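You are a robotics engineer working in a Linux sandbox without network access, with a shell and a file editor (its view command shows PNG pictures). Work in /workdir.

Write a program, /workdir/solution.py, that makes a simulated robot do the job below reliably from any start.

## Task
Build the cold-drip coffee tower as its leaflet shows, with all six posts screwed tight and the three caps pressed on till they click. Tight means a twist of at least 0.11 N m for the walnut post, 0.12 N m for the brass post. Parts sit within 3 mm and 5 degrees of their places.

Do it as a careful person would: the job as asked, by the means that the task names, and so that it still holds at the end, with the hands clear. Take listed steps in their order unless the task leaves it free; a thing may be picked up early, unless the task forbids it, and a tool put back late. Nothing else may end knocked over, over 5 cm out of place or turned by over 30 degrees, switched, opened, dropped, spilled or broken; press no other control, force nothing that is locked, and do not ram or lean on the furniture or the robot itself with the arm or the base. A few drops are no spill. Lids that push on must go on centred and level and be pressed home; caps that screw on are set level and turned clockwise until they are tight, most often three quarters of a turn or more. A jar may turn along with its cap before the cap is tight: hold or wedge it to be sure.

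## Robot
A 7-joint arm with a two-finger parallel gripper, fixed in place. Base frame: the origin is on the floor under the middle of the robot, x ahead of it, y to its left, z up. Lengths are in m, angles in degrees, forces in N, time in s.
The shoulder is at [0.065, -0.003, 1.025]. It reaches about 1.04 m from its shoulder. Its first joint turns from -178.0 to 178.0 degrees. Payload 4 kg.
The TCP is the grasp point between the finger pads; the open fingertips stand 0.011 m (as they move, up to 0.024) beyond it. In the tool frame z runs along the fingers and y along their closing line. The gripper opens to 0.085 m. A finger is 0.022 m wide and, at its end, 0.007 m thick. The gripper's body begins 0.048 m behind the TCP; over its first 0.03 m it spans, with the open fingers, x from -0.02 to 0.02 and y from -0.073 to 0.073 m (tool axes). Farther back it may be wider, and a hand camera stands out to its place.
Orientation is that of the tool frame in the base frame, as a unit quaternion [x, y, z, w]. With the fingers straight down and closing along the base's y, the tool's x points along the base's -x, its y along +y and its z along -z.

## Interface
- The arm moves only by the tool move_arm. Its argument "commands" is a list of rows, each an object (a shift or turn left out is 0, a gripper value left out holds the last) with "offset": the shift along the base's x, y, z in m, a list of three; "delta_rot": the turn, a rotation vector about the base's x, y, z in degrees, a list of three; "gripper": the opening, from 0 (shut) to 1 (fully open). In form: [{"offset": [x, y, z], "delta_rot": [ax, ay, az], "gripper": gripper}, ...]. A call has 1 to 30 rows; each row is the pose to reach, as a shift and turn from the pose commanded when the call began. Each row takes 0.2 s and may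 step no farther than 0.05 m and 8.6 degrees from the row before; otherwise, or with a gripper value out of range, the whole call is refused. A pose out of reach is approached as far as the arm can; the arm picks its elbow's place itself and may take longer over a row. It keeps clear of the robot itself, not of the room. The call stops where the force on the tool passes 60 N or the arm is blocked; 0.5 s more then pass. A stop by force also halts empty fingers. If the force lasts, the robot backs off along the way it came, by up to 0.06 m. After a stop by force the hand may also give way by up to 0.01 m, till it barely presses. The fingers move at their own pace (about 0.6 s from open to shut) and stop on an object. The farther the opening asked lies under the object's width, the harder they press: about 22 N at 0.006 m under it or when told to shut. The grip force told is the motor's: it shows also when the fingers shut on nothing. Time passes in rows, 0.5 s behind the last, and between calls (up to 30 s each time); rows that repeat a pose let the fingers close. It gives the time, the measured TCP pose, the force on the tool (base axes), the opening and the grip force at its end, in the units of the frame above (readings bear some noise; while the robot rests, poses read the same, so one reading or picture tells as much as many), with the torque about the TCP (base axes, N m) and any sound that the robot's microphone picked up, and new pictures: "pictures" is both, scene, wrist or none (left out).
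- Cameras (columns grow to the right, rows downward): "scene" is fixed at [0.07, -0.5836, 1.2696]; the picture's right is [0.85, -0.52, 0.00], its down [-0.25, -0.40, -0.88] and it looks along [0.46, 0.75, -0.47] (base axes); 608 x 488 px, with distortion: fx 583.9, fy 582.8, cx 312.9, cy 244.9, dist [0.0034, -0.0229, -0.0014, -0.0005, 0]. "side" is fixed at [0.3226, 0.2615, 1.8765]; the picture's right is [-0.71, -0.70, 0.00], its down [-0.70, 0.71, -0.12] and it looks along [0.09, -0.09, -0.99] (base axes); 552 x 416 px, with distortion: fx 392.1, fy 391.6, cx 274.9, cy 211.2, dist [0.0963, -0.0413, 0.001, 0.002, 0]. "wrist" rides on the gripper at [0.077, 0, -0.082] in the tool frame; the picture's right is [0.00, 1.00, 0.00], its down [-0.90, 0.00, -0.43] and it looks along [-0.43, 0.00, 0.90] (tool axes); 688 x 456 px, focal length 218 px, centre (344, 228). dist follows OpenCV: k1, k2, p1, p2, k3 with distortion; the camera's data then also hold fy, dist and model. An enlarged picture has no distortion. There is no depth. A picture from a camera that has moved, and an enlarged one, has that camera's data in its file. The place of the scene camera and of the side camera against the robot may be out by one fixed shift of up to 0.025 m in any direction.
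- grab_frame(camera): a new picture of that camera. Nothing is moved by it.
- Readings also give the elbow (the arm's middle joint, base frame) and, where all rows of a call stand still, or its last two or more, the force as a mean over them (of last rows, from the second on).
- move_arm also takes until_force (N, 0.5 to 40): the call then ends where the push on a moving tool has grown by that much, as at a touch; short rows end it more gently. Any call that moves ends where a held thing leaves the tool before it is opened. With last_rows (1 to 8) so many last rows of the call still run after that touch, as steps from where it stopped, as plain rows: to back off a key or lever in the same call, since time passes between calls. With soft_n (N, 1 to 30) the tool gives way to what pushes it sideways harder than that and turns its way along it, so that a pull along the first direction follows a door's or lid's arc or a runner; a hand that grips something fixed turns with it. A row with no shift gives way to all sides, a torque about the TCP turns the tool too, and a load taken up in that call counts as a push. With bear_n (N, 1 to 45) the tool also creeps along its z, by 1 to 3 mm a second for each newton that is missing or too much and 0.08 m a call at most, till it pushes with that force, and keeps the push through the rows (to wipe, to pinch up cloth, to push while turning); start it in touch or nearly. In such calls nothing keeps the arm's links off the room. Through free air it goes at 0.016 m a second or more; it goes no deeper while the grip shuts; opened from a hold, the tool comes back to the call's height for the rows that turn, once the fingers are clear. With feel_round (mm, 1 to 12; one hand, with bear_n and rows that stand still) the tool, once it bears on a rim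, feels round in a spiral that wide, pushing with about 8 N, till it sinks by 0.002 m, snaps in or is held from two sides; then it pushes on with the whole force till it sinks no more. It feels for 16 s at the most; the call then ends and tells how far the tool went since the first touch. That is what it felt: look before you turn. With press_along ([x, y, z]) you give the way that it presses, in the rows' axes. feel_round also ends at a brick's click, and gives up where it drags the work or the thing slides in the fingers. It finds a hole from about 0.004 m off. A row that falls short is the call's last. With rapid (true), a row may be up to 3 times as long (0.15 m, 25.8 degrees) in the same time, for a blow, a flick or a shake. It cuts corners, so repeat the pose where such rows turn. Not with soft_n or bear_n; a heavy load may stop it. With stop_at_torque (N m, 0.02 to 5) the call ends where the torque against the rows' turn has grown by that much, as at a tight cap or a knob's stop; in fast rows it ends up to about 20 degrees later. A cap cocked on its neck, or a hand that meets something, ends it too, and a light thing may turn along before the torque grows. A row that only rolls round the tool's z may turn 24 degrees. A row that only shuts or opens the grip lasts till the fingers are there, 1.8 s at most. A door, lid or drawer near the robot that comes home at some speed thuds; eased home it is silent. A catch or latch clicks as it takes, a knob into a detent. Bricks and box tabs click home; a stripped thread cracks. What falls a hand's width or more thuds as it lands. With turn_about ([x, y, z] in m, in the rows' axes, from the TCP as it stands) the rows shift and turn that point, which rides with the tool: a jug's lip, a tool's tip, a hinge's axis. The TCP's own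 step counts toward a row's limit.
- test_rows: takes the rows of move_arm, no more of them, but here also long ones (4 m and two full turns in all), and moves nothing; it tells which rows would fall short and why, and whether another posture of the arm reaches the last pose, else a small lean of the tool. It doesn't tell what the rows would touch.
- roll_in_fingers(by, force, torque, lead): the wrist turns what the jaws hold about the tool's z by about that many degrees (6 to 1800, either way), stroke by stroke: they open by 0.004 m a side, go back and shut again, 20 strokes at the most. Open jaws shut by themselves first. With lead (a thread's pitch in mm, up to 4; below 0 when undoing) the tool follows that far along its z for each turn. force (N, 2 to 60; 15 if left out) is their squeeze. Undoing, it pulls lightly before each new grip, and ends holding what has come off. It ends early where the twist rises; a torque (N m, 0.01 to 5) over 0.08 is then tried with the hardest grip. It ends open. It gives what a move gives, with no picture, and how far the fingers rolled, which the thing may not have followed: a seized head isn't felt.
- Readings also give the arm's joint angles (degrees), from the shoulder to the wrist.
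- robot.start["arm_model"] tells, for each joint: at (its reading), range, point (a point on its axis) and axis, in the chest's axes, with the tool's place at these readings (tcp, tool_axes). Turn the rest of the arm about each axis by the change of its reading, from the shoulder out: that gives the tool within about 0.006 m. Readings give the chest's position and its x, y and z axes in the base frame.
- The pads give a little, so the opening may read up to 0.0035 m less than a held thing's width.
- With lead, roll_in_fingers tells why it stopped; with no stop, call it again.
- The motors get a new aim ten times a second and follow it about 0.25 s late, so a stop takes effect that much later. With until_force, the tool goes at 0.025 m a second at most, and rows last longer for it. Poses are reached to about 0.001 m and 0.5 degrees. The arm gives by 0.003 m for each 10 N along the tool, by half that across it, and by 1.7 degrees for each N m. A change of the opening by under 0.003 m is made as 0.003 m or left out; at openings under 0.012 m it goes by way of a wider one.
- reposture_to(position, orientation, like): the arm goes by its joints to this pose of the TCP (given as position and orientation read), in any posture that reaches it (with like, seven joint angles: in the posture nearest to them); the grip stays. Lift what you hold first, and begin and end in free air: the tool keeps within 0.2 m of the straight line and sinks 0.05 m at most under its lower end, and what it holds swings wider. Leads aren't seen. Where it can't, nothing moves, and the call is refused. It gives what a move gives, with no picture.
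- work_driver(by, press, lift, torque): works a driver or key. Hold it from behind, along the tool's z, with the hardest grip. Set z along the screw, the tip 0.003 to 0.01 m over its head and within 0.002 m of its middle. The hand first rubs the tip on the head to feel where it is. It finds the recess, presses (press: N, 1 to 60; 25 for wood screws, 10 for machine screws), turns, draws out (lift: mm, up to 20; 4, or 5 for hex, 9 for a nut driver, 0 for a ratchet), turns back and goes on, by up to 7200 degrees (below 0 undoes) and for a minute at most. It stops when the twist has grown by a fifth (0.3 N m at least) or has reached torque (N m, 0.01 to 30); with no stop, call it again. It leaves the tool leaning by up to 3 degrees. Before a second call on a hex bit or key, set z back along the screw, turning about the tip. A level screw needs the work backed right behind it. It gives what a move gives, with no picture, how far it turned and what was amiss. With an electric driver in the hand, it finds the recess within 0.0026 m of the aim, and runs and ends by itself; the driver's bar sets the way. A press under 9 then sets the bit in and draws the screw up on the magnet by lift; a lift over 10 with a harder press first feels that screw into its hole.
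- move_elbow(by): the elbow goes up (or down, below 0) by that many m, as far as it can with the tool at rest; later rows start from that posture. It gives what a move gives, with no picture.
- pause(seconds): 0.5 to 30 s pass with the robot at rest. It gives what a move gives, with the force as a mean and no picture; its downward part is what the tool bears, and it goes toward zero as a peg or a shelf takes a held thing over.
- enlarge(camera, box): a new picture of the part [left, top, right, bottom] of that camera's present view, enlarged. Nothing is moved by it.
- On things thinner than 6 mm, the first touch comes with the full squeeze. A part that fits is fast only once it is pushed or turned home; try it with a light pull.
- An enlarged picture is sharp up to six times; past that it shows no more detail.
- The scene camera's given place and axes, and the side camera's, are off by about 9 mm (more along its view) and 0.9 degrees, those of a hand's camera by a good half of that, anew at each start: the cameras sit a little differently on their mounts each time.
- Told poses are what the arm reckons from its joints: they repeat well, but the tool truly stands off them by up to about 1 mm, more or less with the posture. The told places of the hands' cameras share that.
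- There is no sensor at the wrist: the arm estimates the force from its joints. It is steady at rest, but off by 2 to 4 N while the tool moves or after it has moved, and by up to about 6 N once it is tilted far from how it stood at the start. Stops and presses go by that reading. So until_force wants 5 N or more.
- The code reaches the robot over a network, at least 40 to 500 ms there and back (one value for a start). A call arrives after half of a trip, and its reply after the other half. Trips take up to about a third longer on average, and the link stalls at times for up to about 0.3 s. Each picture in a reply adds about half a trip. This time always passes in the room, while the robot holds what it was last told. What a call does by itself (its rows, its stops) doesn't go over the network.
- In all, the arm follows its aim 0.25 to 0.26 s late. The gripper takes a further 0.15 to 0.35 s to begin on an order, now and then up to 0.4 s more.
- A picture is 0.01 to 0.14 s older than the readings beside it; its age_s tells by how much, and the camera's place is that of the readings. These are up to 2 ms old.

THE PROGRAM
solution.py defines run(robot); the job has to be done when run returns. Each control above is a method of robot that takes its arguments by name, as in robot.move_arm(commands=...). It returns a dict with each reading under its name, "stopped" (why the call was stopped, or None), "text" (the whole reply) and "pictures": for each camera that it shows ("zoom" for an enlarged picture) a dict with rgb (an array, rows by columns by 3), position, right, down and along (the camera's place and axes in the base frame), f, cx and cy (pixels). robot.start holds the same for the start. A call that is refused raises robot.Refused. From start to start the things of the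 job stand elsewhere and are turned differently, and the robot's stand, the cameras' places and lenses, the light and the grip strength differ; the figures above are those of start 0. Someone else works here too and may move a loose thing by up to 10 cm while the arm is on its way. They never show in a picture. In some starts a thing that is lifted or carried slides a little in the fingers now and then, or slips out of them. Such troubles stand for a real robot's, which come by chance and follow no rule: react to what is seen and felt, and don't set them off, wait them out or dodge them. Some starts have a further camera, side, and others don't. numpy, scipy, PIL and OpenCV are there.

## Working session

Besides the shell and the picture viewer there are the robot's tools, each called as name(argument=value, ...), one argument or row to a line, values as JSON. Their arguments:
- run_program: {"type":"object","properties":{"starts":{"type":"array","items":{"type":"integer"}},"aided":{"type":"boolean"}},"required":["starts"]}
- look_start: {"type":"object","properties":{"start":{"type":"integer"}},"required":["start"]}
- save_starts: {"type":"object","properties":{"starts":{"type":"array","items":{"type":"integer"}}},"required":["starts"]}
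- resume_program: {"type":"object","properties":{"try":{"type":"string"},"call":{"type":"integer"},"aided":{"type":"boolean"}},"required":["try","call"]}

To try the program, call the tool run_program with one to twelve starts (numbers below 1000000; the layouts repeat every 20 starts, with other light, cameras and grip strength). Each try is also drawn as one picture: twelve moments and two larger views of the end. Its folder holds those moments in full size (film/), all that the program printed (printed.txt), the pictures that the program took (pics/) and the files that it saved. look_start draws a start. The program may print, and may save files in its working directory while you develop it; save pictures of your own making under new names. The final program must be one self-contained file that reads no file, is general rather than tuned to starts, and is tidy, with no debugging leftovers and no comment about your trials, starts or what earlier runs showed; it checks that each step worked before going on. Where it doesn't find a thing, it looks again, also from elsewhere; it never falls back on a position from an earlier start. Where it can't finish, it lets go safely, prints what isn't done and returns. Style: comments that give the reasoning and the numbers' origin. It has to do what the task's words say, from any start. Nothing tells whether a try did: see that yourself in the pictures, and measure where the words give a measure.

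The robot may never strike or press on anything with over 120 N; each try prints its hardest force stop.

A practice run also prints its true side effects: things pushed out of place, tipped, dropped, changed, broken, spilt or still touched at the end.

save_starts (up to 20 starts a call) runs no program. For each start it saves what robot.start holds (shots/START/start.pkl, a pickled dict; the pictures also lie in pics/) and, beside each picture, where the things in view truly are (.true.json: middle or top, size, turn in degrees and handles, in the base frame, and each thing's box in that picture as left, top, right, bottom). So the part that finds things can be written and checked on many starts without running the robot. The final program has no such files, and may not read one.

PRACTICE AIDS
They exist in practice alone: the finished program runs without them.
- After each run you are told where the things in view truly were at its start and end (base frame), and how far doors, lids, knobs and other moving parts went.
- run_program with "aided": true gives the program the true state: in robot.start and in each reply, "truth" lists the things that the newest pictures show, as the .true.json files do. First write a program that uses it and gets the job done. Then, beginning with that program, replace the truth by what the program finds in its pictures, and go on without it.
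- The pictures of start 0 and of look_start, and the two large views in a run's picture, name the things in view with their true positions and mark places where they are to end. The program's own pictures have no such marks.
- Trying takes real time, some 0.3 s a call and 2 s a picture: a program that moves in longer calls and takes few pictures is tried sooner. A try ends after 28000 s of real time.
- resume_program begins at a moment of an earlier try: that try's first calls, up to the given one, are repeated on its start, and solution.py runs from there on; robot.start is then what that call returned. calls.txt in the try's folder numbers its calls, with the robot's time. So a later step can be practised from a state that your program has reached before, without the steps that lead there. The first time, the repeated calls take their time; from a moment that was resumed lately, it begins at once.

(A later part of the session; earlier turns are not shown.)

```bash
cd /workdir; cat src/e_plan.py
```

```text
# ---------------------------------------------------------------------------- planning

TABLE = 0.75                # nominal; the true height is measured
TRAY, RAILS = 8 * MM, 8 * MM    # the trays' thickness, and the shelves' supports on them
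CLEAR, SLIDE = 16 * MM, 10 * MM     # kept on the way all round, and further under a part, which may slide
STOREY = 25 * MM            # the steps in which a way climbs
GRID = 4 * MM               # the spacing of the spots that are searched
HOVER = 25 * MM             # the clearance at which a way ends
PAD_HALF_WIDTH, PAD_LENGTH = 11 * MM, 38 * MM


class Grip:
    """How a part is held, in mm: its width there, the stretch of its axis where the pads can bear,
    how far over its foot they must stay to build it in, and how far off its axis they close."""

    def __init__(self, width, band, low, offset=0):
        self.width, self.band, self.low = width * MM, np.arange(*band) * MM, low * MM
        self.opening = self.width + 14 * MM
        self.offset = offset * MM * level(60)           # midway between two of a shelf's holes


# Tall parts are held high enough for the hand to pass over the studs of the posts around them.
# A shelf is wider than the hand opens, so one finger goes into its big hole.
GRIPS = {BEAKER: Grip(58, (0, 70), 38), LID: Grip(58, (7, 17), 8),
         WALNUT_POST: Grip(23.4, (0, 108), 78), SHELF: Grip(53.2, (0, 10), -5, 50.2),
         CUP: Grip(49.8, (29, 70), 44), SCREEN: Grip(11.8, (4, 82), 68),
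         BRASS_POST: Grip(17.3, (0, 105), 76), CAP: Grip(18.7, (0, 14), 3),
         JAR: Grip(55.8, (44, 95), 66), JAR_LID: Grip(16, (18, 31), 19)}


class Seat:
    """A place for a part, at an offset from the thing that takes it.  The part goes in by `entry`,
    but stops `rest` short of home till it is screwed or pressed."""

    def __init__(self, shape, on, offset=(0, 0, 0), entry=0.0, rest=0.0):
        self.shape, self.on, self.offset, self.entry, self.rest = shape, on, np.array(offset), entry, rest
        self.on_table = on.shape is shape

    @property
    def goal(self):
        return Thing(self.shape, self.on.world(self.offset), self.on.axes)

    def holds(self, thing):
        """Whether the thing sits here, by the task's measure of 3 mm and 5 degrees."""
        miss = thing.middle - self.goal.middle
        miss[2] -= np.clip(miss[2], 0, self.rest)
        return thing.shape is self.shape and norm(miss) < 3 * MM and thing.tilt < 5


def rolls(thing):
    """The turns about its own axis that leave a thing as it is and the fingers closing about level."""
    if thing.shape.trio:
        return [0, 120, 240]
    if 30 < thing.tilt < 150:
        return [heading_of(thing.axes[2]) + roll for roll in (0, 180, 20, 200, -20, 160)]
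    return range(0, 360, 15)


def hold(shape, heading, lean, height, depth, floors):
    """A part in the tool's frame, and how many mm of it the pads bear on.

    The pads cross the axis at `height`, `depth` from their tips, unless they must back away from
    one of the floors; these are given as (upward direction, level) in the part's frame."""
    grip, tip = GRIPS[shape], fingertip(GRIPS[shape].width)
    pose = Pose.pointing(grip.offset + UP * height, heading, lean)
    pose = pose.shifted((depth - tip) * pose.way)
    for up, floor in floors * 2:
        x, y, z = up @ pose.axes
        lowest = up @ pose.tcp + z * tip - abs(x) * PAD_HALF_WIDTH - abs(y) * grip.opening / 2
        pose = pose.shifted(pose.axes @ [x, 0, z] / (x * x + z * z) * max(0, floor - lowest))
    x, _, z = pose.local(grip.offset + grip.band[:, None] * UP).T
    bearing = (np.abs(x) < PAD_HALF_WIDTH) & (z < tip) & (z > tip - PAD_LENGTH)
    return pose.holding(Thing(shape, np.zeros(3))), bearing.sum()


def backed(pose, held):
    """The pose drawn back along the fingers till their tips are clear of the part."""
    depth = fingertip(GRIPS[held.shape].opening) - held.skin()[:, 2].min()
    return pose.shifted(-pose.way * max(depth + HOVER, 0.045))


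def lean_cost(pose):
    return (angle_between(pose.way, -UP) / 20) ** 2


class Room:
    """What is known of the table and the things on it, and the ways among them."""

    def __init__(self):
        self.table, self.board, self.loose, self.tower = TABLE, np.zeros((0, 3)), [], Tower()
        self.edges = (0.3, -0.4, 0.8)       # of the table; till they are measured, of what is in view
        self.misses = []            # the poses of grasps that failed

    def things(self):
        return self.loose + self.tower.parts

    def obstacles(self, but=None):
        return np.concatenate([self.board] + [thing.skin() for thing in self.things() if thing is not but])

    def spots(self):
        """Where a part may rest: within reach on the table, a tray or its rails, or on the tower."""
        grid = np.stack(np.meshgrid(np.arange(0.3, 0.95, GRID), np.arange(-0.4, 0.8, GRID), 0), -1)
        grid = grid[(norm(grid - SHOULDER * FLAT) < 0.92) & (self.inset(grid) > -0.02)]
        layers = [grid + UP * (self.table + height) for height in (0, TRAY, TRAY + RAILS)]
        for part in self.tower.parts:
            if part.shape in (BASE, SHELF):
                over = norm(grid - part.foot * FLAT) < part.shape.radius
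                layers.append(grid[over] + UP * (part.foot[2] + part.shape.profile[-2, 1]))
        return np.concatenate(layers)

    def supports(self, thing):
        """The spots under a thing's middle, those nearest to its lowest point first."""
        spots = self.spots()
        heights = {self.table, *spots[norm((spots - thing.middle) * FLAT) < 4 * MM, 2]}
        return [thing.middle * FLAT + UP * z for z in sorted(heights, key=lambda z: abs(z - thing.bottom))]

    def changes(self, views, shape):
        """Where the middle of a fallen part may be: near something that could bear it, and such
        that most views show something new and of its paints there."""
        grid = self.spots()
        grid = grid[grid[:, 2] == self.table]
        bearers, reach, places = KDTree(self.obstacles()), shape.size / 2, []
        maps = [view.change_map() * np.max([view.paint_map(p) for p in shape.paints if p], 0) for view in views]
        if shape.trio:      # a shelf's middle is a hole
            maps = [cv2.dilate(image.astype("f4"), np.ones((51, 51))) for image in maps]
        for height in np.arange(min(shape.radius, shape.height / 2), 0.36, 6 * MM):
            layer, votes, seen = grid + UP * height, 0, 0
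            for view, image in zip(views, maps):
                values, inside = view.read(image, layer)
                votes, seen = votes + (values > 0.25) * inside, seen + inside
            layer = layer[(votes >= 2) & (votes >= 0.55 * seen)]
            gaps = bearers.query(layer, distance_upper_bound=reach)[0]
            places.append(layer[(gaps > 3 * MM) & ((gaps < reach) | (height < min(reach, 0.04) + TRAY))])
        return np.concatenate(places)

    def gap(self, pose, opening, points, held=None):
        """How near the arm, and what it holds, come to the points or the trays."""
        gap = min(Hand(pose, opening).gaps(points, self.table + TRAY))
        if held:
            thing = pose.carrying(held)
            near = points[norm(points - thing.middle) < thing.shape.size / 2 + CLEAR + SLIDE]
            gap = min(gap, thing.distance(np.r_[near, near + SLIDE * UP]).min(initial=1),
                      thing.bottom - SLIDE - self.table - TRAY)
        return gap

    def climb(self, track, opening, held, points):
        """A way along the track that rises and sinks once, just as far as it must; None if there is none.

        An empty hand keeps to one height."""
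        lowest = min(track[0].tcp[2], track[-1].tcp[2])

        @functools.cache
        def at(index, storey):
            return track[index].shifted(UP * (lowest + storey * STOREY - track[index].tcp[2])).within_reach()

        @functools.cache
        def clear(index, storey):
            pose = at(index, storey)
            return (self.gap(pose, opening, points, held) > CLEAR
                    and (pose.reachable() or pose.tcp[2] > track[index].tcp[2] - MM))

        storeys = np.zeros(len(track), int)
        ends = storeys[[0, -1]] = [np.ceil((track[i].tcp[2] - lowest) / STOREY - 0.1) for i in (0, -1)]
        while lowest + storeys.max() * STOREY < self.table + 0.6:
            storeys = np.minimum(np.maximum.accumulate(storeys), np.maximum.accumulate(storeys[::-1])[::-1])
            storeys[:] = storeys if held else storeys.max()
            legs = np.maximum(storeys[1:], storeys[:-1])
            arrive, leave = np.r_[storeys[0], legs], np.r_[legs, storeys[-1]]
            blocked = [i for i in range(len(track))
                       if not all(clear(i, storey) for storey in range(storeys[i], max(arrive[i], leave[i]) + 1))]
            if not blocked:
                arrive[0], leave[-1] = ends
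                way = []
                for i, (first, last) in enumerate(zip(arrive, leave)):
                    stair = [at(i, round(storey)) for storey in np.linspace(first, last, abs(last - first) + 1)]
                    # The arm lags by a row, so it waits one at the corners.
                    way += stair if len(stair) < 3 and 0 < i < len(track) - 1 else stair[:1] * bool(i) + stair + stair[-1:]
                return way[:-1] + track[-1:]
            storeys[blocked] += 1
        return None

    def route(self, start, end, opening, held, posture):
        """A clear way.  A part is carried low, round things rather than over them, as anyone
        carries what could slip."""
        points, line, ways = self.obstacles(), [start] + sweep(posture, end.posture()), []
        bulge = np.sin(np.linspace(0, np.pi, len(line)))[:, None] * np.cross((end.tcp - start.tcp) * FLAT, UP)
        for share in (0, 0.15, -0.15, 0.3, -0.3) if held else (0,):
            track = [pose.shifted(share * shift) for pose, shift in zip(line, bulge)]
            if all(pose.within_reach().reachable() for pose in track[1:-1]) or not share:
                ways.append(self.climb(track, opening, held, points))
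        if not any(ways):
            raise Trouble("there is no clear way for the arm")
        return min(filter(None, ways), key=lambda way: held and sum(
            norm(b.tcp - a.tcp) * self.peril(b.carrying(held)) for a, b in zip(way, way[1:])))

    def peril(self, part):
        """How bad it would be to lose a part here: the higher the worse, and worst at the table's edge."""
        return 0.05 + part.bottom - self.table + 4 * np.clip(0.08 - self.inset(part.middle), 0, 0.12)

    def column_gaps(self, poses, opening, points):
        """The least gaps of the fingers and of the rest at the poses and over the first and last."""
        top = points[:, 2].max(where=norm((points - poses[0].tcp) * FLAT) < 0.2, initial=0) + HOVER
        least = np.ones(2)
        for pose in poses + column(poses[0], top)[1:] + column(poses[-1], top)[1:]:
            least = np.minimum(least, Hand(pose, opening).gaps(points, self.table + TRAY))
            if least.min() < MM:
                break
        return least

    def station_cost(self, pose, held, rise, points):
        """What speaks against gripping or letting go at a pose, from which the part goes up by `rise`."""
        back = backed(pose, held)
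        if not (lean_cost(pose) < 10 and pose.reachable() and pose.shifted(UP * rise).reachable()
                and back.within_reach().reachable()):
            return np.inf
        way = [pose] + [step.within_reach() for step in straight(pose, back, 0.025)]
        fingers, rest = self.column_gaps(way, GRIPS[held.shape].opening, points)
        if fingers < 1.5 * MM or rest < 4 * MM:
            return np.inf
        swivel, _, roll = pose.posture()[3:]
        return (lean_cost(pose) + (swivel / 90) ** 2 + (roll / 120) ** 2
                + (4 * MM / fingers) ** 2 + (10 * MM / rest) ** 2)

    def placing(self, held, seat, points):
        """The cost and the roll of the best way to put a held part into a seat."""
        return min((self.station_cost(Pose.putting(held, seat.goal.rolled(roll)), held,
                                      seat.entry + 5 * MM, points), roll) for roll in rolls(seat.goal))

    def picks(self, thing, seat):
        """The ways to take a thing so that it can stand as the seat has it, the plainest first:
        each is a cost so far, the thing's roll and the thing in the tool's frame."""
        shape, grip, goal = thing.shape, GRIPS[thing.shape], seat.goal
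        floor = thing.bottom + 2 * MM
        if shape is SHELF and thing.bottom > self.table + TRAY + RAILS / 2:
            floor -= RAILS
        # Held by its middle, a part that is turned over does not swing in the fingers.  Where it is
        # hemmed in, a grip nearer to an end or to the fingertips has to do.
        middle, length = grip.band.mean(), np.ptp(grip.band)
        heights = middle + length * np.array([0, 0.2, -0.2, 0.38, -0.38])[:5 if length > 0.03 else 1]
        places = list(itertools.product(heights, (12 * MM, 7 * MM, 3 * MM))) if seat.on_table else [(grip.low, 12 * MM)]
        ways = {}
        for lean, heading in itertools.product(range(-156, 157, 6), (-30, 150) if shape.trio else (0,)):
            axes = Pose.pointing(np.zeros(3), heading, lean).axes
            ups = [up for up in (goal.rolled(r).axes[2] for r in rolls(goal)[:2]) if up @ axes[:, 2] < -0.45]
            for roll in rolls(thing) if ups else []:
                up = thing.rolled(roll).axes[2]
                for height, depth in places if up @ axes[:, 2] < -0.45 else []:     # the fingers point downwards
                    floors = [(up, floor - thing.foot[2]),
                              (ups[0], goal.bottom - goal.foot[2] + MM if seat.on_table else grip.low)]
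                    held, bearing = hold(shape, heading, lean, height, depth, floors)
                    if bearing >= 4:
                        cost = 15 / bearing + seat.on_table * (((height - middle) / 0.02) ** 2 + 0.012 / depth)
                        ways.setdefault((lean, heading, roll, *np.round(held.foot / 0.002)), (cost, roll, held))
        return sorted(ways.values(), key=lambda way: way[0] + lean_cost(Pose.putting(way[2], thing.rolled(way[1]))))

    def plan(self, thing, seats):
        """How to bring a thing to the first of the seats that can be served, or None.

        The result is the thing's roll, the thing in the tool's frame, the seat and the roll there."""
        around, others = self.obstacles(), self.obstacles(but=thing)
        picks = self.picks(thing, seats[0]) if seats else []

        @functools.cache
        def picking(index):
            _, roll, held = picks[index]
            pose, width = Pose.putting(held, thing.rolled(roll)), GRIPS[thing.shape].width
            fingers, rest = Hand(pose, width + 3 * MM).gaps(thing.skin(), 0)
            # Closed, the hand must not bear on the wrong place or on another thing.
            if fingers < 0.3 * MM or rest < 2 * MM or min(Hand(pose, width).gaps(others, 0)) < 1.5 * MM:
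                return np.inf
            missed = sum(norm(miss.tcp - pose.tcp) < 0.03 and abs(miss.axes[:, 1] @ pose.axes[:, 1]) > 0.8
                         and angle_between(miss.way, pose.way) < 25 for miss in self.misses)
            return self.station_cost(pose, held, 15 * MM, around) + 20 * missed

        for seat in seats:
            least, best, placings = np.inf, None, {}
            for index, (cost, roll, held) in enumerate(picks):
                if cost + lean_cost(Pose.putting(held, thing.rolled(roll))) > least:
                    break
                if cost + picking(index) < least:
                    key = tuple(np.round(np.r_[held.foot / MM, held.axes.ravel() * 50]))
                    if key not in placings:
                        placings[key] = self.placing(held, seat, others)
                    total = cost + picking(index) + placings[key][0]
                    if total < least:
                        least, best = total, (roll, held, seat, placings[key][1])
            if best:
                return best
        return None

    def viewpoints(self, thing, lens):
        """Poses from which the camera sees a thing closely: two, from sides well apart, if it can."""
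        points, others = self.obstacles(), [other for other in self.things() if other is not thing]
        outward, single = heading_of(thing.middle - SHOULDER), []
        for rise in np.arange(0.05, 0.4, 0.06) + thing.shape.size / 2:
            options = []
            for spin in (60, -60, 30, -30, 90, -90, 0, 130, -130):
                pose = Pose.pointing(thing.middle + UP * rise, outward + spin).within_reach()
                eye = pose.tcp + pose.axes @ lens
                if (pose.reachable() and self.column_gaps([pose], FULL_OPENING, points).min() > 10 * MM
                        and not any(other.hides(thing.middle[None], eye)[0] for other in others)):
                    options.append((pose, eye))
            for (one, eye1), (two, eye2) in itertools.combinations(options, 2):
                if norm(eye1 - eye2) > 0.1:
                    return [one, two]
            single = single or [pose for pose, _ in options[:1]]
        return single

    def mosaic(self, views, height, image):
        """A grid of spots at a height over the table, and the mean of what the views show there."""
        grid = np.stack(np.meshgrid(np.arange(0.2, 1.1, GRID), np.arange(-0.5, 0.9, GRID), 0), -1)[:, :, 0]
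        grid = grid + UP * (self.table + height)
        readings = [view.read(image(view), grid) for view in views]
        seen = np.sum([inside for _, inside in readings], 0)
        return grid, np.sum([values * inside for values, inside in readings], 0, float) * (seen > 1) / (seen + 0.01)

    def find_edges(self, views):
        """The table's near and side edges: its wood runs on for 25 cm or more, a stray patch does not."""
        grid, wood = self.mosaic(views, 0, lambda view: view.paint_map("wood"))
        columns, rows = ((wood > 0.4).sum(axis) * GRID > 0.25 for axis in (0, 1))
        if not (columns.any() and rows.any()):
            raise Trouble("the table is not to be seen")
        self.edges = grid[0, columns, 0].min(), grid[rows, 0, 1].min(), grid[rows, 0, 1].max()

    def inset(self, points):
        """How far within the table's edges the points are."""
        (near, right, left), x, y = self.edges, points[..., 0], points[..., 1]
        return np.min([x - near, y - right, left - y], 0)

    def bare_spots(self, views, radius):
        """Spots of bare table or tray with so much room round them, the handiest first."""
        grid, grey = self.mosaic(views, TRAY, lambda view: view.paint_map("grey"))
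        wood = self.mosaic(views, 0, lambda view: view.paint_map("wood"))[1]
        # A pin, a rail or a rim on a tray shows as an edge at the same spot in most views.
        edges = self.mosaic(views, TRAY, lambda view: view.edge_map().max(-1))[1]
        tray = (grey > 0.25) & (grey > wood)
        rooms = [GRID * ndimage.distance_transform_edt(bare) for bare in (~tray & (edges > 0), tray & (edges < 0.45))]
        spots = grid - TRAY * UP * ~tray[..., None]
        room, spots = np.max(rooms, 0)[::3, ::3].ravel(), spots[::3, ::3].reshape(-1, 3)
        free = KDTree(self.obstacles()[:, :2]).query(spots[:, :2])[0]
        options, chosen = [], []
        for spot, bare, gap, inset in zip(spots, room - radius, free - radius, self.inset(spots) - radius):
            if min(bare, inset) > 8 * MM and gap > 0.025:   # far from things and edges, where the arm is nimble
                options.append((0.06 / gap + 0.02 / bare + 0.08 / (inset + 0.02)
                                + abs(norm((spot - SHOULDER) * FLAT) - 0.55) / 0.1, *spot))
        for _, *spot in sorted(options):
            if all(norm(other - spot) > 0.05 for other in chosen):
                chosen.append(np.array(spot))
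        return chosen[:8]
```

```bash
cd /workdir; sed -n 1,260p src/f_job.py
```

```text
# ---------------------------------------------------------------------------- the job

# The leaflet's steps: the part, what takes it, and in mm the height of its foot over that one's,
# how deep it goes in, and how high it rides before it is screwed or pressed home.
LEAFLET = [(BEAKER, BASE, 22, 4, 0), (LID, BEAKER, 63, 7, 0), *[(WALNUT_POST, BASE, 22, 12, 4)] * 3,
           (SHELF, BASE, 130, 22.5, 0), (CUP, SHELF, -16, 26, 0), (SCREEN, CUP, 5, 65, 0),
           *[(BRASS_POST, BASE, 140, 12.5, 4)] * 3, (SHELF, BASE, 245, 18, 0),
           *[(CAP, BASE, 255, 8, 1.5)] * 3, (JAR, SHELF, -30, 40, 0), (JAR_LID, JAR, 88, 7, 0)]
# The plainest are looked for first, so that they are not taken for others.
SEARCH_ORDER = [SHELF, JAR, BEAKER, LID, CUP, SCREEN, JAR_LID, BRASS_POST, WALNUT_POST, CAP]
# Distance and heading from the shoulder, and lean, of views that together cover the table in
# reach at least twice.  They take the picture's upper part, which the fingers leave free.
OVERVIEW = [(0.47, 50, 10), (0.6, 55, 15), (0.6, 36, 15), (0.6, 18, 26), (0.6, 8, 15),
            (0.6, -12, 15), (0.47, -25, 10), (0.47, 0, 10), (0.47, 25, 10)]
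OVERVIEW_BOX = (156, 10, 532, 259)
SEEN, SURE = 0.22, 0.42     # matches: a true part's is mostly over the second, a false one's under the first
PITCH, TWIST = 1.25, 0.15   # the posts' M8 thread in mm, and N m: a quarter over the task's twist
ATTEMPTS = 6


class Job:
    def __init__(self, robot):
        self.arm, self.camera, self.room = Arm(robot), Camera(), Room()
        self.held = self.origin = self.lost_at = None       # the part in the tool's frame, and where it lay
        self.views, self.first_views, self.rounds = [], [], 0
        self.refuted = []           # things that a closer look did not bear out
        self.done = 0

    # ------------------------------------------------------------------------ moving

    def travel(self, pose, opening=None):
        arm = self.arm
        widest = max(arm.opening, opening or 0)
        arm.raise_elbow()
        arm.glide(self.room.route(arm.aim, pose, widest, self.held, arm.posture(arm.aim)), opening)
        if self.held and arm.opening < GRIPS[self.held.shape].width - 10 * MM:
            raise Dropped("the fingers are empty")

    def lookout(self, distance=0.47, heading=25, lean=10):
        return Pose.pointing(SHOULDER * FLAT + distance * level(heading) + UP * (self.room.table + 0.45),
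                             heading, lean).within_reach()

    # ------------------------------------------------------------------------ looking

    def overview(self):
        """Pictures of the whole table.  They are always taken from the same places, so that what
        has changed since the first ones stands out."""
        self.arm.glide(column(self.arm.aim, self.lookout().tcp[2]))
        self.arm.reposture(self.lookout(*OVERVIEW[0]))
        views = []
        for place in OVERVIEW:
            self.travel(self.lookout(*place))
            views.append(self.arm.picture(OVERVIEW_BOX, self.camera))
        for view, first in zip(views, self.first_views):
            view.before = first
        self.views, self.first_views = views, self.first_views or list(views)

    def look_around(self, centre):
        """Further, slanting pictures, which see behind and under things; each time from other sides."""
        self.rounds += 1
        outward = heading_of(centre - SHOULDER) + wrap(17 * self.rounds, 45)
        for heading in outward + np.array([85, 40, 0, -40, -85]):
            tcp = centre * FLAT - 0.2 * level(heading) + UP * (self.room.table + 0.3)
            pose = Pose.pointing(tcp, heading, 28).within_reach()
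            if pose.reachable() and self.room.column_gaps([pose], FULL_OPENING, self.room.obstacles()).min() > CLEAR:
                self.travel(pose)
                self.views.append(self.arm.picture(OVERVIEW_BOX, self.camera))

    def close_up(self, *things, margin=8 * MM):
        points = np.concatenate([thing.skin() for thing in things])
        return self.arm.close_up(np.concatenate([points + shift for shift in margin * np.r_[np.eye(3), -np.eye(3)]]),
                                 self.camera)

    def calibrate(self):
        """Find the camera's place on its mount, and the table's height, from a shelf's sharp circles."""
        self.camera, self.first_views = Camera(), []
        self.overview()
        spots = self.room.spots()
        spots = spots[spots[:, 2] == spots[:, 2].max()]
        colours = np.concatenate([values[inside] for values, inside in
                                  (view.read(view.smooth, spots[::17]) for view in self.views)])
        red, green, blue = colours.T
        self.camera.gain = WOOD_COLOUR / np.median(colours[(red > 1.2 * blue) & (green < 1.6 * blue)], 0)
        # Till then the views do not agree, so each is searched by itself.
        shelves = [shelf for view in self.views
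                   for score, shelf in search([view], [Thing(SHELF, np.zeros(3))], 2, spots, []) if score > SURE]
        if not shelves:
            raise Trouble("no shelf is to be seen")
        shelf, views = min(shelves, key=lambda shelf: norm(shelf.foot - SHOULDER)), []
        shelf.move(0, swing(shelf.axis, UP))        # it lies level, whatever one view made of it
        outward = heading_of(shelf.foot - SHOULDER)
        # Turns of the hand tell the camera's shift, and its travel tells the camera's turn.
        for spin, lean, back, side in ((75, 30, 0.06, 0), (0, 8, 0.03, 0.07),
                                       (-75, 30, 0.06, 0), (0, -12, 0, -0.07)):
            heading = outward + spin
            tcp = shelf.foot + 0.15 * UP - back * level(heading) + side * level(heading + 90)
            self.travel(Pose.pointing(tcp, heading, lean).within_reach())
            views.append(self.close_up(shelf, margin=15 * MM))
        fit(views, {shelf: freedom(10, 0, 5)}, start=12, calibrate=True)
        fit(views + self.views, {shelf: freedom(3, 0, 3)}, start=1.5, calibrate=True)
        if min(edge_match(some, shelf) for some in (views, self.views)) < 0.55:     # a true fit has 0.7
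            raise Trouble("the camera could not be calibrated")
        self.room.table = shelf.foot[2] - TRAY - RAILS

    def rest(self, views, thing):
        """Where a fit comes near a way of lying flat, that is how the thing lies."""
        tilt = min(thing.shape.tilts, key=lambda tilt: abs(tilt - thing.tilt))
        spot = self.room.supports(thing)[0]
        if abs(tilt - thing.tilt) > 4 or abs(spot[2] - thing.bottom) > 3 * MM:
            return False
        thing.move(0, swing(thing.axis, Thing.resting(thing.shape, spot, tilt, heading_of(thing.axis)).axis))
        thing.move(UP * (spot[2] - thing.bottom), np.zeros(3))
        fit(views, {thing: freedom((2, 2, 0), 0, 2)}, self.room.things(), start=2)
        return True

    def find_tower(self):
        room, tower = self.room, self.room.tower
        if tower.parts:
            fit(self.views, {tower: freedom((3, 3, 0), 0, 2)}, room.loose, start=4)
            if edge_match(self.views, tower, room.loose) > SURE:
                return
        spots = room.spots()
        for score, base in search(self.views, [Thing(BASE, np.zeros(3))], 1, spots[spots[:, 2] == room.table], []):
            if score > SEEN:
                tower.parts = tower.parts or [Thing(BASE, base.foot * FLAT + UP * room.table)]
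                yaw = wrap(heading_of(base.axes[:, 0]) - heading_of(tower.parts[0].axes[:, 0]), 120)
                tower.move((base.middle - tower.middle) * FLAT, UP * yaw)
                return
        raise Trouble("the base is not to be seen")

    def find(self, shape, least):
        """Look for the missing parts of a shape: upright first, then fallen over, and at last, when
        one has to make do with the `least` match, leaning anyhow."""
        def stages():
            yield resting_poses(shape, np.zeros(3), [0]), room.spots()
            yield resting_poses(shape, np.zeros(3), shape.tilts[1:]), room.spots()
            if least < SURE and self.views[0].before:
                yield any_poses(shape), room.changes(self.views, shape)

        room, count, found = self.room, self.missing(shape), []
        for models, spots in stages():
            for score, thing in search(self.views, models, count + 1, spots, room.things()) if len(spots) else []:
                doubts = sum(other.shape is shape and norm(other.middle - thing.middle) < shape.size / 4
                             for other in self.refuted)
                found.append((score * 0.7 ** doubts, thing))
            best = distinct(found, count, room.things())
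            if sum(score > SURE for score, _ in best) == count:
                break
        room.loose += [thing for score, thing in best if score > least]

    def missing(self, shape):
        known = sum(thing.shape is shape for thing in self.room.things())
        return max(0, sum(step[0] is shape for step in LEAFLET) - known)

    def survey(self):
        """Bring all that is known of the table up to date, from the latest overview."""
        room = self.room
        room.find_edges(self.first_views)
        room.board = max(room.board, find_board(self.views, room.table), key=len)
        self.find_tower()
        room.loose = [thing for thing in room.loose if settle(self.views, thing, room.things()) > SURE]
        for shape in filter(self.missing, SEARCH_ORDER):
            self.find(shape, SURE)
        if any(map(self.missing, SEARCH_ORDER)):
            self.look_around(room.tower.middle if self.lost_at is None or self.rounds % 2 else self.lost_at)
            for shape in filter(self.missing, SEARCH_ORDER):
                self.find(shape, SEEN)

    def confirm(self, views, thing):
        if match(views, thing, self.room.things()) < SEEN:
            self.room.loose.remove(thing)
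            self.refuted.append(thing)
            raise Trouble(f"the {thing.shape.name} is not where it was seen")

    def inspect(self, thing):
        """Tell how a thing lies from two close views, trying all the ways in which it could."""
        views, others = [], [other for other in self.room.things() if other is not thing]
        for pose in self.room.viewpoints(thing, self.arm.lens):
            self.travel(pose, GRIPS[thing.shape].opening)
            views.append(self.close_up(thing, margin=12 * MM))
        shape, spots = thing.shape, self.room.supports(thing)
        trials = [thing.shifted(), thing.shifted()]
        trials[1].move(0, 180 * thing.axes[:, 0])           # end for end
        for spot in spots[:2]:
            trials += [pose for pose in resting_poses(shape, spot, shape.tilts)
                       if shape is CAP or abs(pose.axis @ thing.axis) > 0.9]
        # A cup's closed end has a plainer outline that also matches its open end, so it counts too
        # how many edges a trial explains beyond the quarter that it would hit by chance.
        best = max(trials, key=lambda trial: settle(views, trial, others)
                   * max(1, (edge_hits(views, trial, others) - 0.25).sum()))
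        thing.foot, thing.axes = best.foot, best.axes
        self.rest(views, thing)
        self.confirm(views, thing)

    # ------------------------------------------------------------------------ handling

    def pick(self, thing, held):
        arm, room, grip = self.arm, self.room, GRIPS[thing.shape]
        self.travel(backed(Pose.putting(held, thing), held).within_reach(), grip.opening)
        views = [self.close_up(thing)]
        fit(views, {thing: freedom((3, 3, 0.3), 0.3, 2)}, room.things(), start=4)
        self.confirm(views, thing)
        pose = Pose.putting(held, thing)
        back = backed(pose, held).within_reach()
        # A fingertip that meets a tray's edge just short of its aim still has enough of the part.
        blocked = (arm.touch([step.within_reach() for step in straight(back, pose, 5 * MM)], 8)
                   and norm(arm.pose.tcp - pose.tcp) > 6 * MM)
        if not blocked:
            arm.grip(grip.width - 12 * MM)
        # The pads give by up to 3.5 mm, and by twice that where only their tips bear.
        if blocked or not -9.5 * MM < arm.opening - grip.width < 2.5 * MM:
            room.misses.append(pose)
            arm.grip(grip.opening)
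            arm.glide([back])
            raise Trouble(f"the fingers did not get hold of the {thing.shape.name}")
        room.loose.remove(thing)
        self.held, self.origin = arm.pose.holding(thing), thing
        self.held.foot[1] = held.foot[1]            # the closing fingers centre it
        arm.glide(straight(arm.aim, pose.shifted(15 * MM * UP), 5 * MM))

    def sight_tower(self, views, seat, part):
        """Measure where the tower, and with it the seat, stands in a picture that also shows the part."""
        room, tower = self.room, self.room.tower
        fit(views, {tower: freedom((2, 2, 0.3), 0, 1)}, [part] + room.loose, start=3)
        if edge_match(views, tower, [part] + room.loose) < SEEN:
            raise Trouble("the tower is not where it was seen")
        if seat.on.shape is not BASE:               # it has some play in its own seat
            fit(views, {seat.on: freedom((0.5, 0.5, 0))}, [part] + room.things(), start=1)

    def sight(self, seat, slides):
        """Measure in one picture how the part sits in the fingers and where its seat is, so that
        the camera's errors cancel.  The part may have slid down by one of the `slides`."""
        pose, others = self.arm.pose, self.room.things()
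        part, rated = pose.carrying(self.held), []
        views = [self.close_up(part, seat.goal, seat.goal.shifted(-0.02 * UP), margin=12 * MM)]
        axes = turn(UP * heading_of(pose.axes[:, 1]))       # along the closing line, across it, up
        for slide in slides:
            trial = part.shifted(-UP * slide)
            fit(views, {trial: freedom((1, 1, 1.5 if slide else 0.4), (1, 0.7), 1, axes)}, others, start=3.5)
            # A squashed part looks smaller, as if it had gone off along the line of sight.  But a
            # slide goes straight down, and no slide is likelier than any.
            doubt = ((trial.middle - part.middle) @ axes[:, 1] / (6 * MM)) ** 2 + 0.1 * bool(slide)
            rated.append((edge_match(views, trial, others) - doubt, trial))
        part = max(rated, key=lambda pair: pair[0])[1]
        self.held = pose.holding(part)
        if not seat.on_table:
            self.sight_tower(views, seat, part)

    def lower(self, seat, roll):
        """Carry the held part over its seat and let it down till it rests there."""
        arm = self.arm

        def over(height):
            return Pose.putting(self.held, seat.goal.rolled(roll).shifted(UP * height))

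        def shortfall():
            return arm.pose.carrying(self.held).middle[2] - seat.goal.middle[2] - seat.rest

        # A part that has missed stands on the rim, its whole entry too high.
```

```bash
cd /workdir; sed -n 261,500p src/f_job.py; cat dev/z_debug.py dev/z_drop.py dev/vw.py
```

```text
        allowed = np.clip(0.55 * (seat.entry - seat.rest), 2.3 * MM, 5 * MM)
        self.travel(over(seat.entry + HOVER).within_reach())
        for attempt in range(3):
            self.sight(seat, np.arange(0, 25, 3) * MM)
            arm.glide([over(seat.entry + 5 * MM).within_reach()] * 2)
            self.sight(seat, [0])
            # The press of 10 N seats the lids; short rows keep it from overshooting.
            way = straight(over(seat.entry + 5 * MM), over(seat.rest - 25 * MM), 2 * MM)
            touched = arm.touch([pose.within_reach() for pose in way], 10)
            if seat.on_table:
                return
            if touched and attempt and shortfall() > allowed:
                arm.follow([arm.aim] * 2, bear_n=10, feel_round=3, press_along=[0, 0, -1])
            if touched and shortfall() < allowed:
                return
            arm.glide(column(arm.aim, over(seat.entry + HOVER).tcp[2]))
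        raise Trouble(f"the {seat.shape.name} does not go into its place")

    def release(self):
        arm, held = self.arm, self.held
        part = arm.pose.carrying(held)
        self.room.loose.append(part)
        self.held = None
        arm.grip(GRIPS[part.shape].opening)
        arm.glide([pose.within_reach() for pose in straight(arm.aim, backed(arm.aim, held), 0.02)])
        return part

    def transfer(self, thing, plan):
        roll, held, seat, final_roll = plan
        thing.axes = thing.rolled(roll).axes
        self.pick(thing, held)
        try:
            self.lower(seat, final_roll)
        except Dropped:
            self.room.loose.append(seat.goal)       # it may have dropped in; the survey will tell
            raise
        return self.release()

    def table_seats(self, shape, tilt):
        """Seats on bare spots.  A part laid across the arm's line can be stood up from there."""
        spots = self.room.bare_spots(self.views, shape.size / 2 if tilt % 180 else shape.radius + 8 * MM)
        return [Seat(shape, Thing.resting(shape, spot, tilt, heading_of(spot - SHOULDER) + side))
                for spot in spots for side in ((110, -110) if tilt else (0,))]

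    def set_aside(self):
        """Put down what the fingers hold, as nearly upright as the grip allows, or else where it lay."""
        shape, points = self.held.shape, self.room.obstacles()
        seats = ((seat, *self.room.placing(self.held, seat, points))
                 for tilt in shape.tilts for seat in self.table_seats(shape, tilt))
        self.lower(*next(((seat, roll) for seat, cost, roll in seats if cost < np.inf),
                         (Seat(shape, self.origin, entry=12 * MM), 0)))
        self.release()

    def shift_aside(self, thing):
        """Stand a loose thing on the bare table, or lay it there so that it can be stood up next.
        The result is the thing in its new place, or None if the hand cannot get at it."""
        for tilt in (0, min(thing.shape.tilts, key=lambda tilt: abs(tilt - 90))):
            plan = self.room.plan(thing, self.table_seats(thing.shape, tilt))
            if plan:
                return self.transfer(thing, plan)
        return None

    def make_way(self):
        """Close behind the finished tower the hand could not get at a part, so it is moved early."""
        middle = self.room.tower.middle
        for thing in list(self.room.loose):
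            away = (thing.middle - middle) * FLAT
            if norm(away) < 0.135 and away @ unit((middle - SHOULDER) * FLAT) > 0.09:
                self.inspect(thing)
                self.shift_aside(thing)

    def bring(self, seat, closely):
        """Bring a part to its seat, after turning it or clearing its neighbour away if need be."""
        room, shape = self.room, seat.shape
        parts = [thing for thing in room.loose if thing.shape is shape]
        if not parts:
            raise Trouble(f"no {shape.name} is to be seen")
        # One that has fallen comes first, before the tower grows round it; then the nearest, which
        # is the least hemmed in.  One that has resisted comes last.
        thing = min(parts, key=lambda part: norm(part.middle - SHOULDER)
                    - 1.5 * (part.tilt > 20 or part.bottom > room.table + 0.02)
                    + sum(norm(miss.tcp - part.middle) < shape.size for miss in room.misses))
        for _ in range(5):
            if closely or 180 in shape.tilts or not self.rest(self.views, thing) or thing.tilt > 1:
                self.inspect(thing)
            plan = thing.tilt < 20 and room.plan(thing, [seat])
            if plan:
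                return self.transfer(thing, plan)
            moved, closely = self.shift_aside(thing), True
            near = [other for other in room.loose if other is not thing and norm(other.middle - thing.middle) < 0.2]
            if moved:
                thing = moved
            elif not any(map(self.shift_aside, sorted(near, key=lambda other: -other.shape.height))):
                break
        raise Trouble(f"the hand cannot get at the {shape.name}")

    def accept(self, part, seat):
        """Check by sight that a part sits in its seat; from then on it belongs to the tower."""
        room, others = self.room, [other for other in self.room.things() if other is not part]
        views = [self.close_up(part, seat.goal.shifted(-0.02 * UP))]
        self.sight_tower(views, seat, part)
        goal = seat.goal
        trials = [part.shifted(), goal.shifted(UP * seat.rest)]     # where it was let go, and where it should be
        for trial in trials:
            fit(views, {trial: freedom((0.8, 0.8, 1.2), 1, 2)}, others, start=2.5)
        best = max(trials, key=lambda trial: match(views, trial, others))
        part.foot, part.axes = best.foot, best.axes
        if match(views, part, room.things()) < SEEN or not seat.holds(part):
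            raise Trouble(f"the {part.shape.name} does not sit in its place")
        part.foot, part.axes = goal.foot, goal.axes
        room.loose.remove(part)
        room.tower.parts.append(part)
        if not seat.rest:                           # all but posts and caps have some play
            fit(views, {part: freedom((0.8, 0.8, 0), 0, 1)}, room.things(), start=1.5)

    def screw(self, post):
        arm, grip = self.arm, GRIPS[post.shape]
        pose = Pose.pointing(post.foot + UP * (grip.low + 4 * MM + fingertip(grip.width)),
                             heading_of(post.foot - SHOULDER))
        back = backed(pose, pose.holding(post)).within_reach()
        self.travel(back, grip.opening)
        if arm.touch([step.within_reach() for step in straight(back, pose, 5 * MM)], 8):
            raise Trouble("something is in the way over the post")
        for _ in range(5):                          # the thread takes three turns, a call makes two and a half
            stopped = arm.call("roll_in_fingers", by=1800, lead=PITCH, torque=TWIST)
            if stopped and "strokes slip" not in stopped:
                break
        arm.grip(grip.opening)
        arm.glide(column(arm.aim, back.tcp[2]))
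        if not stopped or "torque asked" not in stopped:
            raise Trouble(f"the {post.shape.name} did not come tight: {stopped}")

    def press(self, cap):
        """Press a cap home with the shut fingertips; it clicks at about 18 N."""
        arm, top = self.arm, cap.foot + UP * CAP.height
        above = Pose.pointing(top + UP * (HOVER + fingertip(0)), heading_of(top - SHOULDER)).within_reach()
        pose = Pose(top - fingertip(0) * above.way, above.axes)
        self.travel(pose.shifted(8 * MM * UP), 0)
        for force in (24, 34):                      # the arm gives by nearly 1 mm for each newton
            pressed = arm.touch(straight(arm.aim, pose.shifted(-force * MM * UP), 1.2 * MM), force)
            arm.glide([pose.shifted(8 * MM * UP)])
            if arm.snaps >= sum(part.shape is CAP for part in self.room.tower.parts):
                return
        # No push fit withstands more than 30 N, so after that a cap is home even if it went unheard.
        if not pressed:
            raise Trouble("the cap did not click")

    # ------------------------------------------------------------------------ the whole

    def seat(self, number):
        """The seat of the leaflet's step.  The far stud comes first, so nothing is carried over a post."""
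        shape, taker, height, entry, rest = LEAFLET[number]
        on = [part for part in self.room.tower.parts[:number + 1] if part.shape is taker][-1]
        offset = UP * height * MM
        if rest:
            taken = [part.foot for part in self.room.tower.parts[:number + 1] if part.shape is shape]
            free = [stud for stud in offset + POST_CIRCLE * level(np.arange(3) * 120)
                    if all(norm(on.world(stud) - foot) > 0.03 for foot in taken)]
            offset = max(free, key=lambda stud: norm(on.world(stud) - SHOULDER))
        return Seat(shape, on, offset, entry * MM, rest * MM)

    def step(self, number, closely):
        room, seat = self.room, self.seat(number)
        if seat.shape is LID:
            self.make_way()
        seated = [thing for thing in room.loose if seat.holds(thing)]
        if seated:
            self.inspect(seated[0])
        part = seated[0] if seated else self.bring(seat, closely)
        self.accept(part, seat)
        if seat.shape is CAP:
            self.press(part)
        elif seat.rest:
            self.screw(part)

    def recover(self):
        """Empty the hand and look at everything afresh, the part of the unfinished step too."""
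        parts = self.room.tower.parts
        self.room.loose += parts[self.done + 1:]
        del parts[self.done + 1:]
        if self.held:
            self.set_aside()
        self.overview()
        self.survey()

    def note(self, trouble):
        print(f"  {trouble}")
        if isinstance(trouble, Dropped):
            self.held, self.lost_at = None, self.arm.pose.tcp

    def persist(self, action, afresh):
        """Try an action, which is told whether it has failed before, till it works."""
        for attempt in range(ATTEMPTS):
            try:
                if attempt:
                    afresh()
                return action(attempt > 0)
            except Trouble as trouble:
                self.note(trouble)
        raise Trouble(f"{ATTEMPTS} attempts have failed")

    def build(self):
        self.persist(lambda _: (self.calibrate(), self.survey()), lambda: None)
        for number, (shape, *_) in enumerate(LEAFLET):
            self.persist(functools.partial(self.step, number), self.recover)
            self.done += 1
            print(f"Step {self.done} of {len(LEAFLET)} is done: {shape.name}.")

    def finish(self):
        """Leave the hand empty and well clear."""
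        def let_down():
            self.arm.touch(straight(self.arm.aim, self.arm.aim.shifted(-0.5 * UP), 5 * MM), 8)
            self.release()

        for action in (lambda: self.held and self.set_aside(), lambda: self.held and let_down(),
                       lambda: self.arm.glide(column(self.arm.aim, self.lookout().tcp[2])),
                       lambda: self.travel(self.lookout())):
            try:
                action()
            except Trouble as trouble:
                self.note(trouble)


def run(robot):
    job = Job(robot)
    try:
        job.build()
        print("The tower is built.")
    except Trouble as trouble:
        print(f"Giving up, as {trouble}.  Not done:", ", ".join(step[0].name for step in LEAFLET[job.done:]))
    job.finish()

# ============ development logging (not part of the final program)
import pickle as _pk, time as _time, traceback as _tb, sys as _sys, builtins as _bi
np.set_printoptions(suppress=True, linewidth=200, precision=1)
_LOG = open('dbg.txt', 'w'); _V = []; _J = []; _N = [0]; _T0 = _time.time(); _TRUTH = []
def _log(*a): _bi.print(*a, file=_LOG, flush=True)
def print(*a):
    t = f"[{_N[0]} t={_J[0].arm.state['time']:.0f} rt={_time.time()-_T0:.0f}]"; _log('##', t, *a)
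    if not str(a[0]).startswith('Step'): _bi.print(t, *a)
def _d(t): return f"{t.shape.name}@{t.foot*1e3} tilt {t.tilt:.1f} h{heading_of(t.axis):.0f}"
def _state(job):
    tt = lambda t: (t.shape.name, t.foot.copy(), t.axes.copy())
    r = job.room
    return dict(loose=[tt(t) for t in r.loose], tower=[tt(t) for t in r.tower.parts], held=job.held and tt(job.held), table=r.table, board=r.board,
                cam=(job.camera.shift, job.camera.twist, job.camera.gain), done=job.done)
def _flush():
    for v in _V:
        if 'after' not in v: v['after'] = _state(_J[0])
_call = Arm.call
def _c(self, control, **k):
    _flush(); _N[0] += 1
    try: return _call(self, control, **k)
    finally:
        s = self.state; ex = {a: s[a] for a in ('heard', 'fingers rolled', 'strokes') if s.get(a)}
        kk = {a: b for a, b in k.items() if a not in ('commands', 'position', 'orientation', 'like')}
        _log(f"  {_N[0]} {control[:6]} {len(k.get('commands', []))} {kk or ''} t={s['time']:.0f} p={np.array(s['position'])*1e3} e={(self.pose.tcp-self.aim.tcp)*1e3} F={np.array(s['force'])} w={s['width']*1e3:.1f} j={np.round(s['joint angles']).astype(int)} el={(s['elbow']-SHOULDER)@np.cross(unit((self.pose.wrist-SHOULDER)*FLAT),UP)*1e3:.0f} {ex or ''} {str(s['stopped'] or '')[:90]}")
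Arm.call = _c
_pic = Arm.picture
def _p(self, box, camera):
    _N[0] += 1; v = _pic(self, box, camera); f = _sys._getframe(1)
    while f.f_code.co_name == 'close_up': f = f.f_back
    _V.append(dict(n=_N[0], tag=f.f_code.co_name, pic=dict(f=v.focal, cx=v.centre[0] + .5, cy=v.centre[1] + .5, position=v.told_eye, right=v.told_axes[:, 0], down=v.told_axes[:, 1], along=v.told_axes[:, 2]),
                   tcp=self.pose.tcp, axes=self.pose.axes, w=self.opening, before=_state(_J[0])))
    _LASTV[:] = [v]; return v
_LASTV = []
Arm.picture = _p
def _wrap(cls, name, after, before=lambda *a: None):
    f = getattr(cls, name)
    def g(self, *a):
        b = before(self, *a); r = None
        try:
            r = f(self, *a); return r
        finally:
            try: after(self, b, r, *a)
            except Exception: _log(_tb.format_exc())
    setattr(cls, name, g)
_init = Job.__init__
def _i(self, robot): _init(self, robot); _J.append(self)
Job.__init__ = _i
_wrap(Job, 'calibrate', lambda s, b, r: _log('calibrated', s.camera.shift*1e3, np.radians(turn_of(s.camera.twist))*1e3, s.room.table*1e3, s.camera.gain*10))
_wrap(Job, 'survey', lambda s, b, r: _log('survey board', len(s.room.board), 'tower', s.room.tower.parts and (_d(s.room.tower.parts[0]), round(heading_of(s.room.tower.parts[0].axes[:, 0]), 1), round(edge_match(s.views, s.room.tower, s.room.loose), 2)), *[f"\n     {_d(t)} {match(s.views, t, s.room.things()):.2f}" for t in s.room.loose]))
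_wrap(Job, 'confirm', lambda s, b, r, v, t: _log(f'confirm {_N[0]}', _d(t), f"m={match(v, t, s.room.things()):.2f} e={edge_match(v, t, s.room.things()):.2f}"))
def _sb(s, seat, sl): return s.held.shifted(), seat.goal.foot, heading_of(s.room.tower.parts[0].axes[:, 0])
def _sa(s, b, r, seat, sl):
    part = s.arm.pose.carrying(s.held)
    _log(f'sight {_N[0]} held moved', (s.held.foot-b[0].foot)*1e3, turn_of(s.held.axes@b[0].axes.T), 'goal', seat.goal.foot*1e3, 'moved', (seat.goal.foot-b[1])*1e3, f"yaw {heading_of(s.room.tower.parts[0].axes[:, 0]):.1f} e={edge_match(_LASTV, part, s.room.things()):.2f} p={paint_match(_LASTV, part, s.room.things()):.2f} tower={edge_match(_LASTV, s.room.tower, [part]):.2f}")
_wrap(Job, 'sight', _sa, _sb)
_wrap(Job, 'lower', lambda s, b, r, seat, roll: s.held and _log('LOWERED', seat.shape.name, 'foot off', (s.arm.pose.carrying(s.held).foot-seat.goal.foot)*1e3, f'tilt {s.arm.pose.carrying(s.held).tilt:.1f}'))
_holds = Seat.holds
def _h(self, t):
    if _sys._getframe(1).f_code.co_name == 'accept': _log(f'accept {_N[0]}', t.shape.name, (t.middle-self.goal.middle)*1e3, f'tilt {t.tilt:.1f} m={match(_LASTV, t, _J[0].room.things()):.2f}')
    return _holds(self, t)
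Seat.holds = _h
def _tb4(s, thing, plan):
    roll, held, seat, fr = plan; a = Pose.putting(held, thing.rolled(roll)); b = Pose.putting(held, seat.goal.rolled(fr))
    _log('TRANSFER', _d(thing), '->', _d(seat.goal), f"lean {angle_between(a.way,-UP):.0f}/{angle_between(b.way,-UP):.0f}", a.posture()[3:], b.posture()[3:])
_wrap(Job, 'transfer', lambda *a: None, _tb4)
_run = run
def run(robot):
    try: _run(robot)
    except Exception: _log(_tb.format_exc()); _bi.print(_tb.format_exc()[-900:])
    _flush(); _pk.dump(_V, open('views.pkl', 'wb'))

# ============ development: deliberate drops with the truth logged (not part of the final program)
_DROP = dict(p=0.55, done=set(), rng=None, truth=[], first=0)
_travel = Job.travel
def _truth(job):
    _N[0] += 1; r = job.arm.robot.grab_frame(camera='scene'); T = r.get('truth') or []
    return T['things'] if isinstance(T, dict) else T
def _tr(self, pose, opening=None):
    D = _DROP
    if D['rng'] is None: D['rng'] = np.random.default_rng(int(self.arm.wide['rgb'].sum()) % 100000); D['first'] = int(D['rng'].choice([2, 5, 8, 11])); _log('FIRST', D['first'])
    if self.held and _sys._getframe(1).f_code.co_name == 'lower' and not _sys._getframe(1).f_locals['seat'].on_table and self.done not in D['done'] and self.done >= D['first']:
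        D['done'].add(self.done)
        if D['rng'].random() < D['p']:
            arm = self.arm; arm.raise_elbow()
            poses = self.room.route(arm.aim, pose, arm.opening, self.held, arm.posture(arm.aim))
            rows = [row for a, b in zip([arm.aim] + poses, poses) for row in straight(a, b)]
            k = int(len(rows) * D['rng'].uniform(0.15, 0.85)); rows = rows[max(0, k - 27) * 0:k + 3][:30]; k = min(k, len(rows) - 1)
            cmds = [{"offset": (p.tcp - arm.aim.tcp).tolist(), "delta_rot": turn_of(p.axes @ arm.aim.axes.T).tolist()} for p in rows]
            cmds[max(0, k - 1)]['gripper'] = min(1, (GRIPS[self.held.shape].width + .008) / .085)
            before = _truth(self); arm.aim = rows[-1]; name = self.held.shape.name
            try: arm.call('move_arm', commands=cmds)
            except Dropped: pass
            arm.call('pause', seconds=3)
            _log('DROPPED', name, 'near', rows[k].tcp * 1e3)
            D['pending'] = before
            raise Dropped(f'(let go on purpose: {name})')
    return _travel(self, pose, opening)
Job.travel = _tr
_NAMES = {'tower base':BASE,'ring shelf':SHELF,'blue-banded beaker':BEAKER,'beaker lid':LID,'steel filter cup':CUP,'drip screen':SCREEN,'amber water jar':JAR,'jar lid':JAR_LID,'walnut post':WALNUT_POST,'brass post':BRASS_POST,'post cap':CAP}
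_survey = Job.survey
def _sv(self):
    t0 = _time.process_time(); _survey(self); T = _truth(self); room = self.room
    _DROP['truth'].append((_N[0], T)); _pk.dump(_DROP['truth'], open('truths.pkl', 'wb'))
    old = _DROP.pop('pending', None)
    for t in T:
        s, c = _NAMES[t['name']], np.array(t['centre'])
        if s is BASE: continue
        moved = old is not None and all(norm(c - o['centre']) > .004 for o in old if o['name'] == t['name'])
        d = min([norm(u.middle - c) for u in room.things() if u.shape is s] + [1])
        if moved or d > .008:
            u = min([u for u in room.things() if u.shape is s], key=lambda u: norm(u.middle - c), default=None)
            _log('TRUTH', 'FOUND' if d <= .008 else 'MISSED', s.name, 'rel', (c - room.tower.parts[0].foot) * 1e3, 'tilt', t['tilt'], f'err {d*1e3:.0f} tilt {u.tilt if u else -1:.0f} cpu {_time.process_time()-t0:.0f}')
        if d > .008 and c[2] > .7:
            room.loose = [u for u in room.loose if u.shape is not s or match(self.views, u, room.things()) > SURE]
            if self.missing(s) > 0:
                trials = [p.shifted(c - p.middle) for p in resting_poses(s, np.zeros(3), [t['tilt']])]
                sc = [settle(self.views, p, room.things()) for p in trials]
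                room.loose.append(trials[int(np.argmax(sc))]); _log('TRUTH put', _d(room.loose[-1]), round(max(sc), 2))
    _flush(); _pk.dump(_V, open('views.pkl', 'wb'))
Job.survey = _sv
from ld import *
def views(d):
    V=pickle.load(open(d+'/views.pkl','rb')); files=sorted(glob.glob(d+'/pics/*_zoom.png')); out={}
    for v,f in zip(V,files):
        v['pic']['rgb']=cv2.imread(f)[...,::-1].copy(); cam=Camera(); cam.shift,cam.twist,cam.gain=V[-1]['before']['cam']
        w=View(v['pic'],cam,Hand(Pose(v['tcp'],v['axes']),v['w'])); w.meta=v; w.tag=v['tag']; w.pose=Pose(v['tcp'],v['axes']); out[v['n']]=w
    return out
def state(w,k='after'):
    s=w.meta[k]; mk=lambda t:Thing(SH[t[0]],t[1],t[2]); tw=Tower(); tw.parts=[mk(t) for t in s['tower']]
    return [mk(t) for t in s['loose']],tw,(w.pose.carrying(mk(s['held'])) if s['held'] else None)
def overlay(w,k='after'):
    L,tw,h=state(w,k); return draw(w,L+tw.parts+([h] if h else []))
if __name__=='__main__':
    ims=[]; C={}
    for a in sys.argv[1:]:
        if '_' in a: d='/workdir/runs/'+a; V=views(d)
        else: ims.append(lab(overlay(V[int(a)]),f'{d[-3:]} {a} {V[int(a)].tag}'))
    sheet(ims,cols=min(3,len(ims)) if len(ims)!=4 else 2,w=688 if len(ims)<7 else 600)
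def job_at(d,n,V=None):
    """The job's state as it was before picture n, with the latest overview."""
    V=V or views(d); ks=[k for k in V if V[k].tag=='overview']; last=[k for k in ks if k<n][-9:]
    VS=[V[k] for k in last]
    if last[0]!=ks[0]:
        for v,k in zip(VS,ks[:9]): v.before=V[k]
    VS+=[V[k] for k in V if V[k].tag=='look_around' and last[-1]<k<n]
    w=V[min([k for k in V if k>=n] or [max(V)])]; L,tw,h=state(w,'before')
    job=Job.__new__(Job); job.views=VS; job.refuted=[]; room=job.room=Room(); s=w.meta['before']; room.table=s['table']; room.board=s['board']; room.loose=L; room.tower=tw
    room.find_edges([V[k] for k in ks[:9]]); job.held=h and w.pose.holding(h); job.V=V
    return job
```

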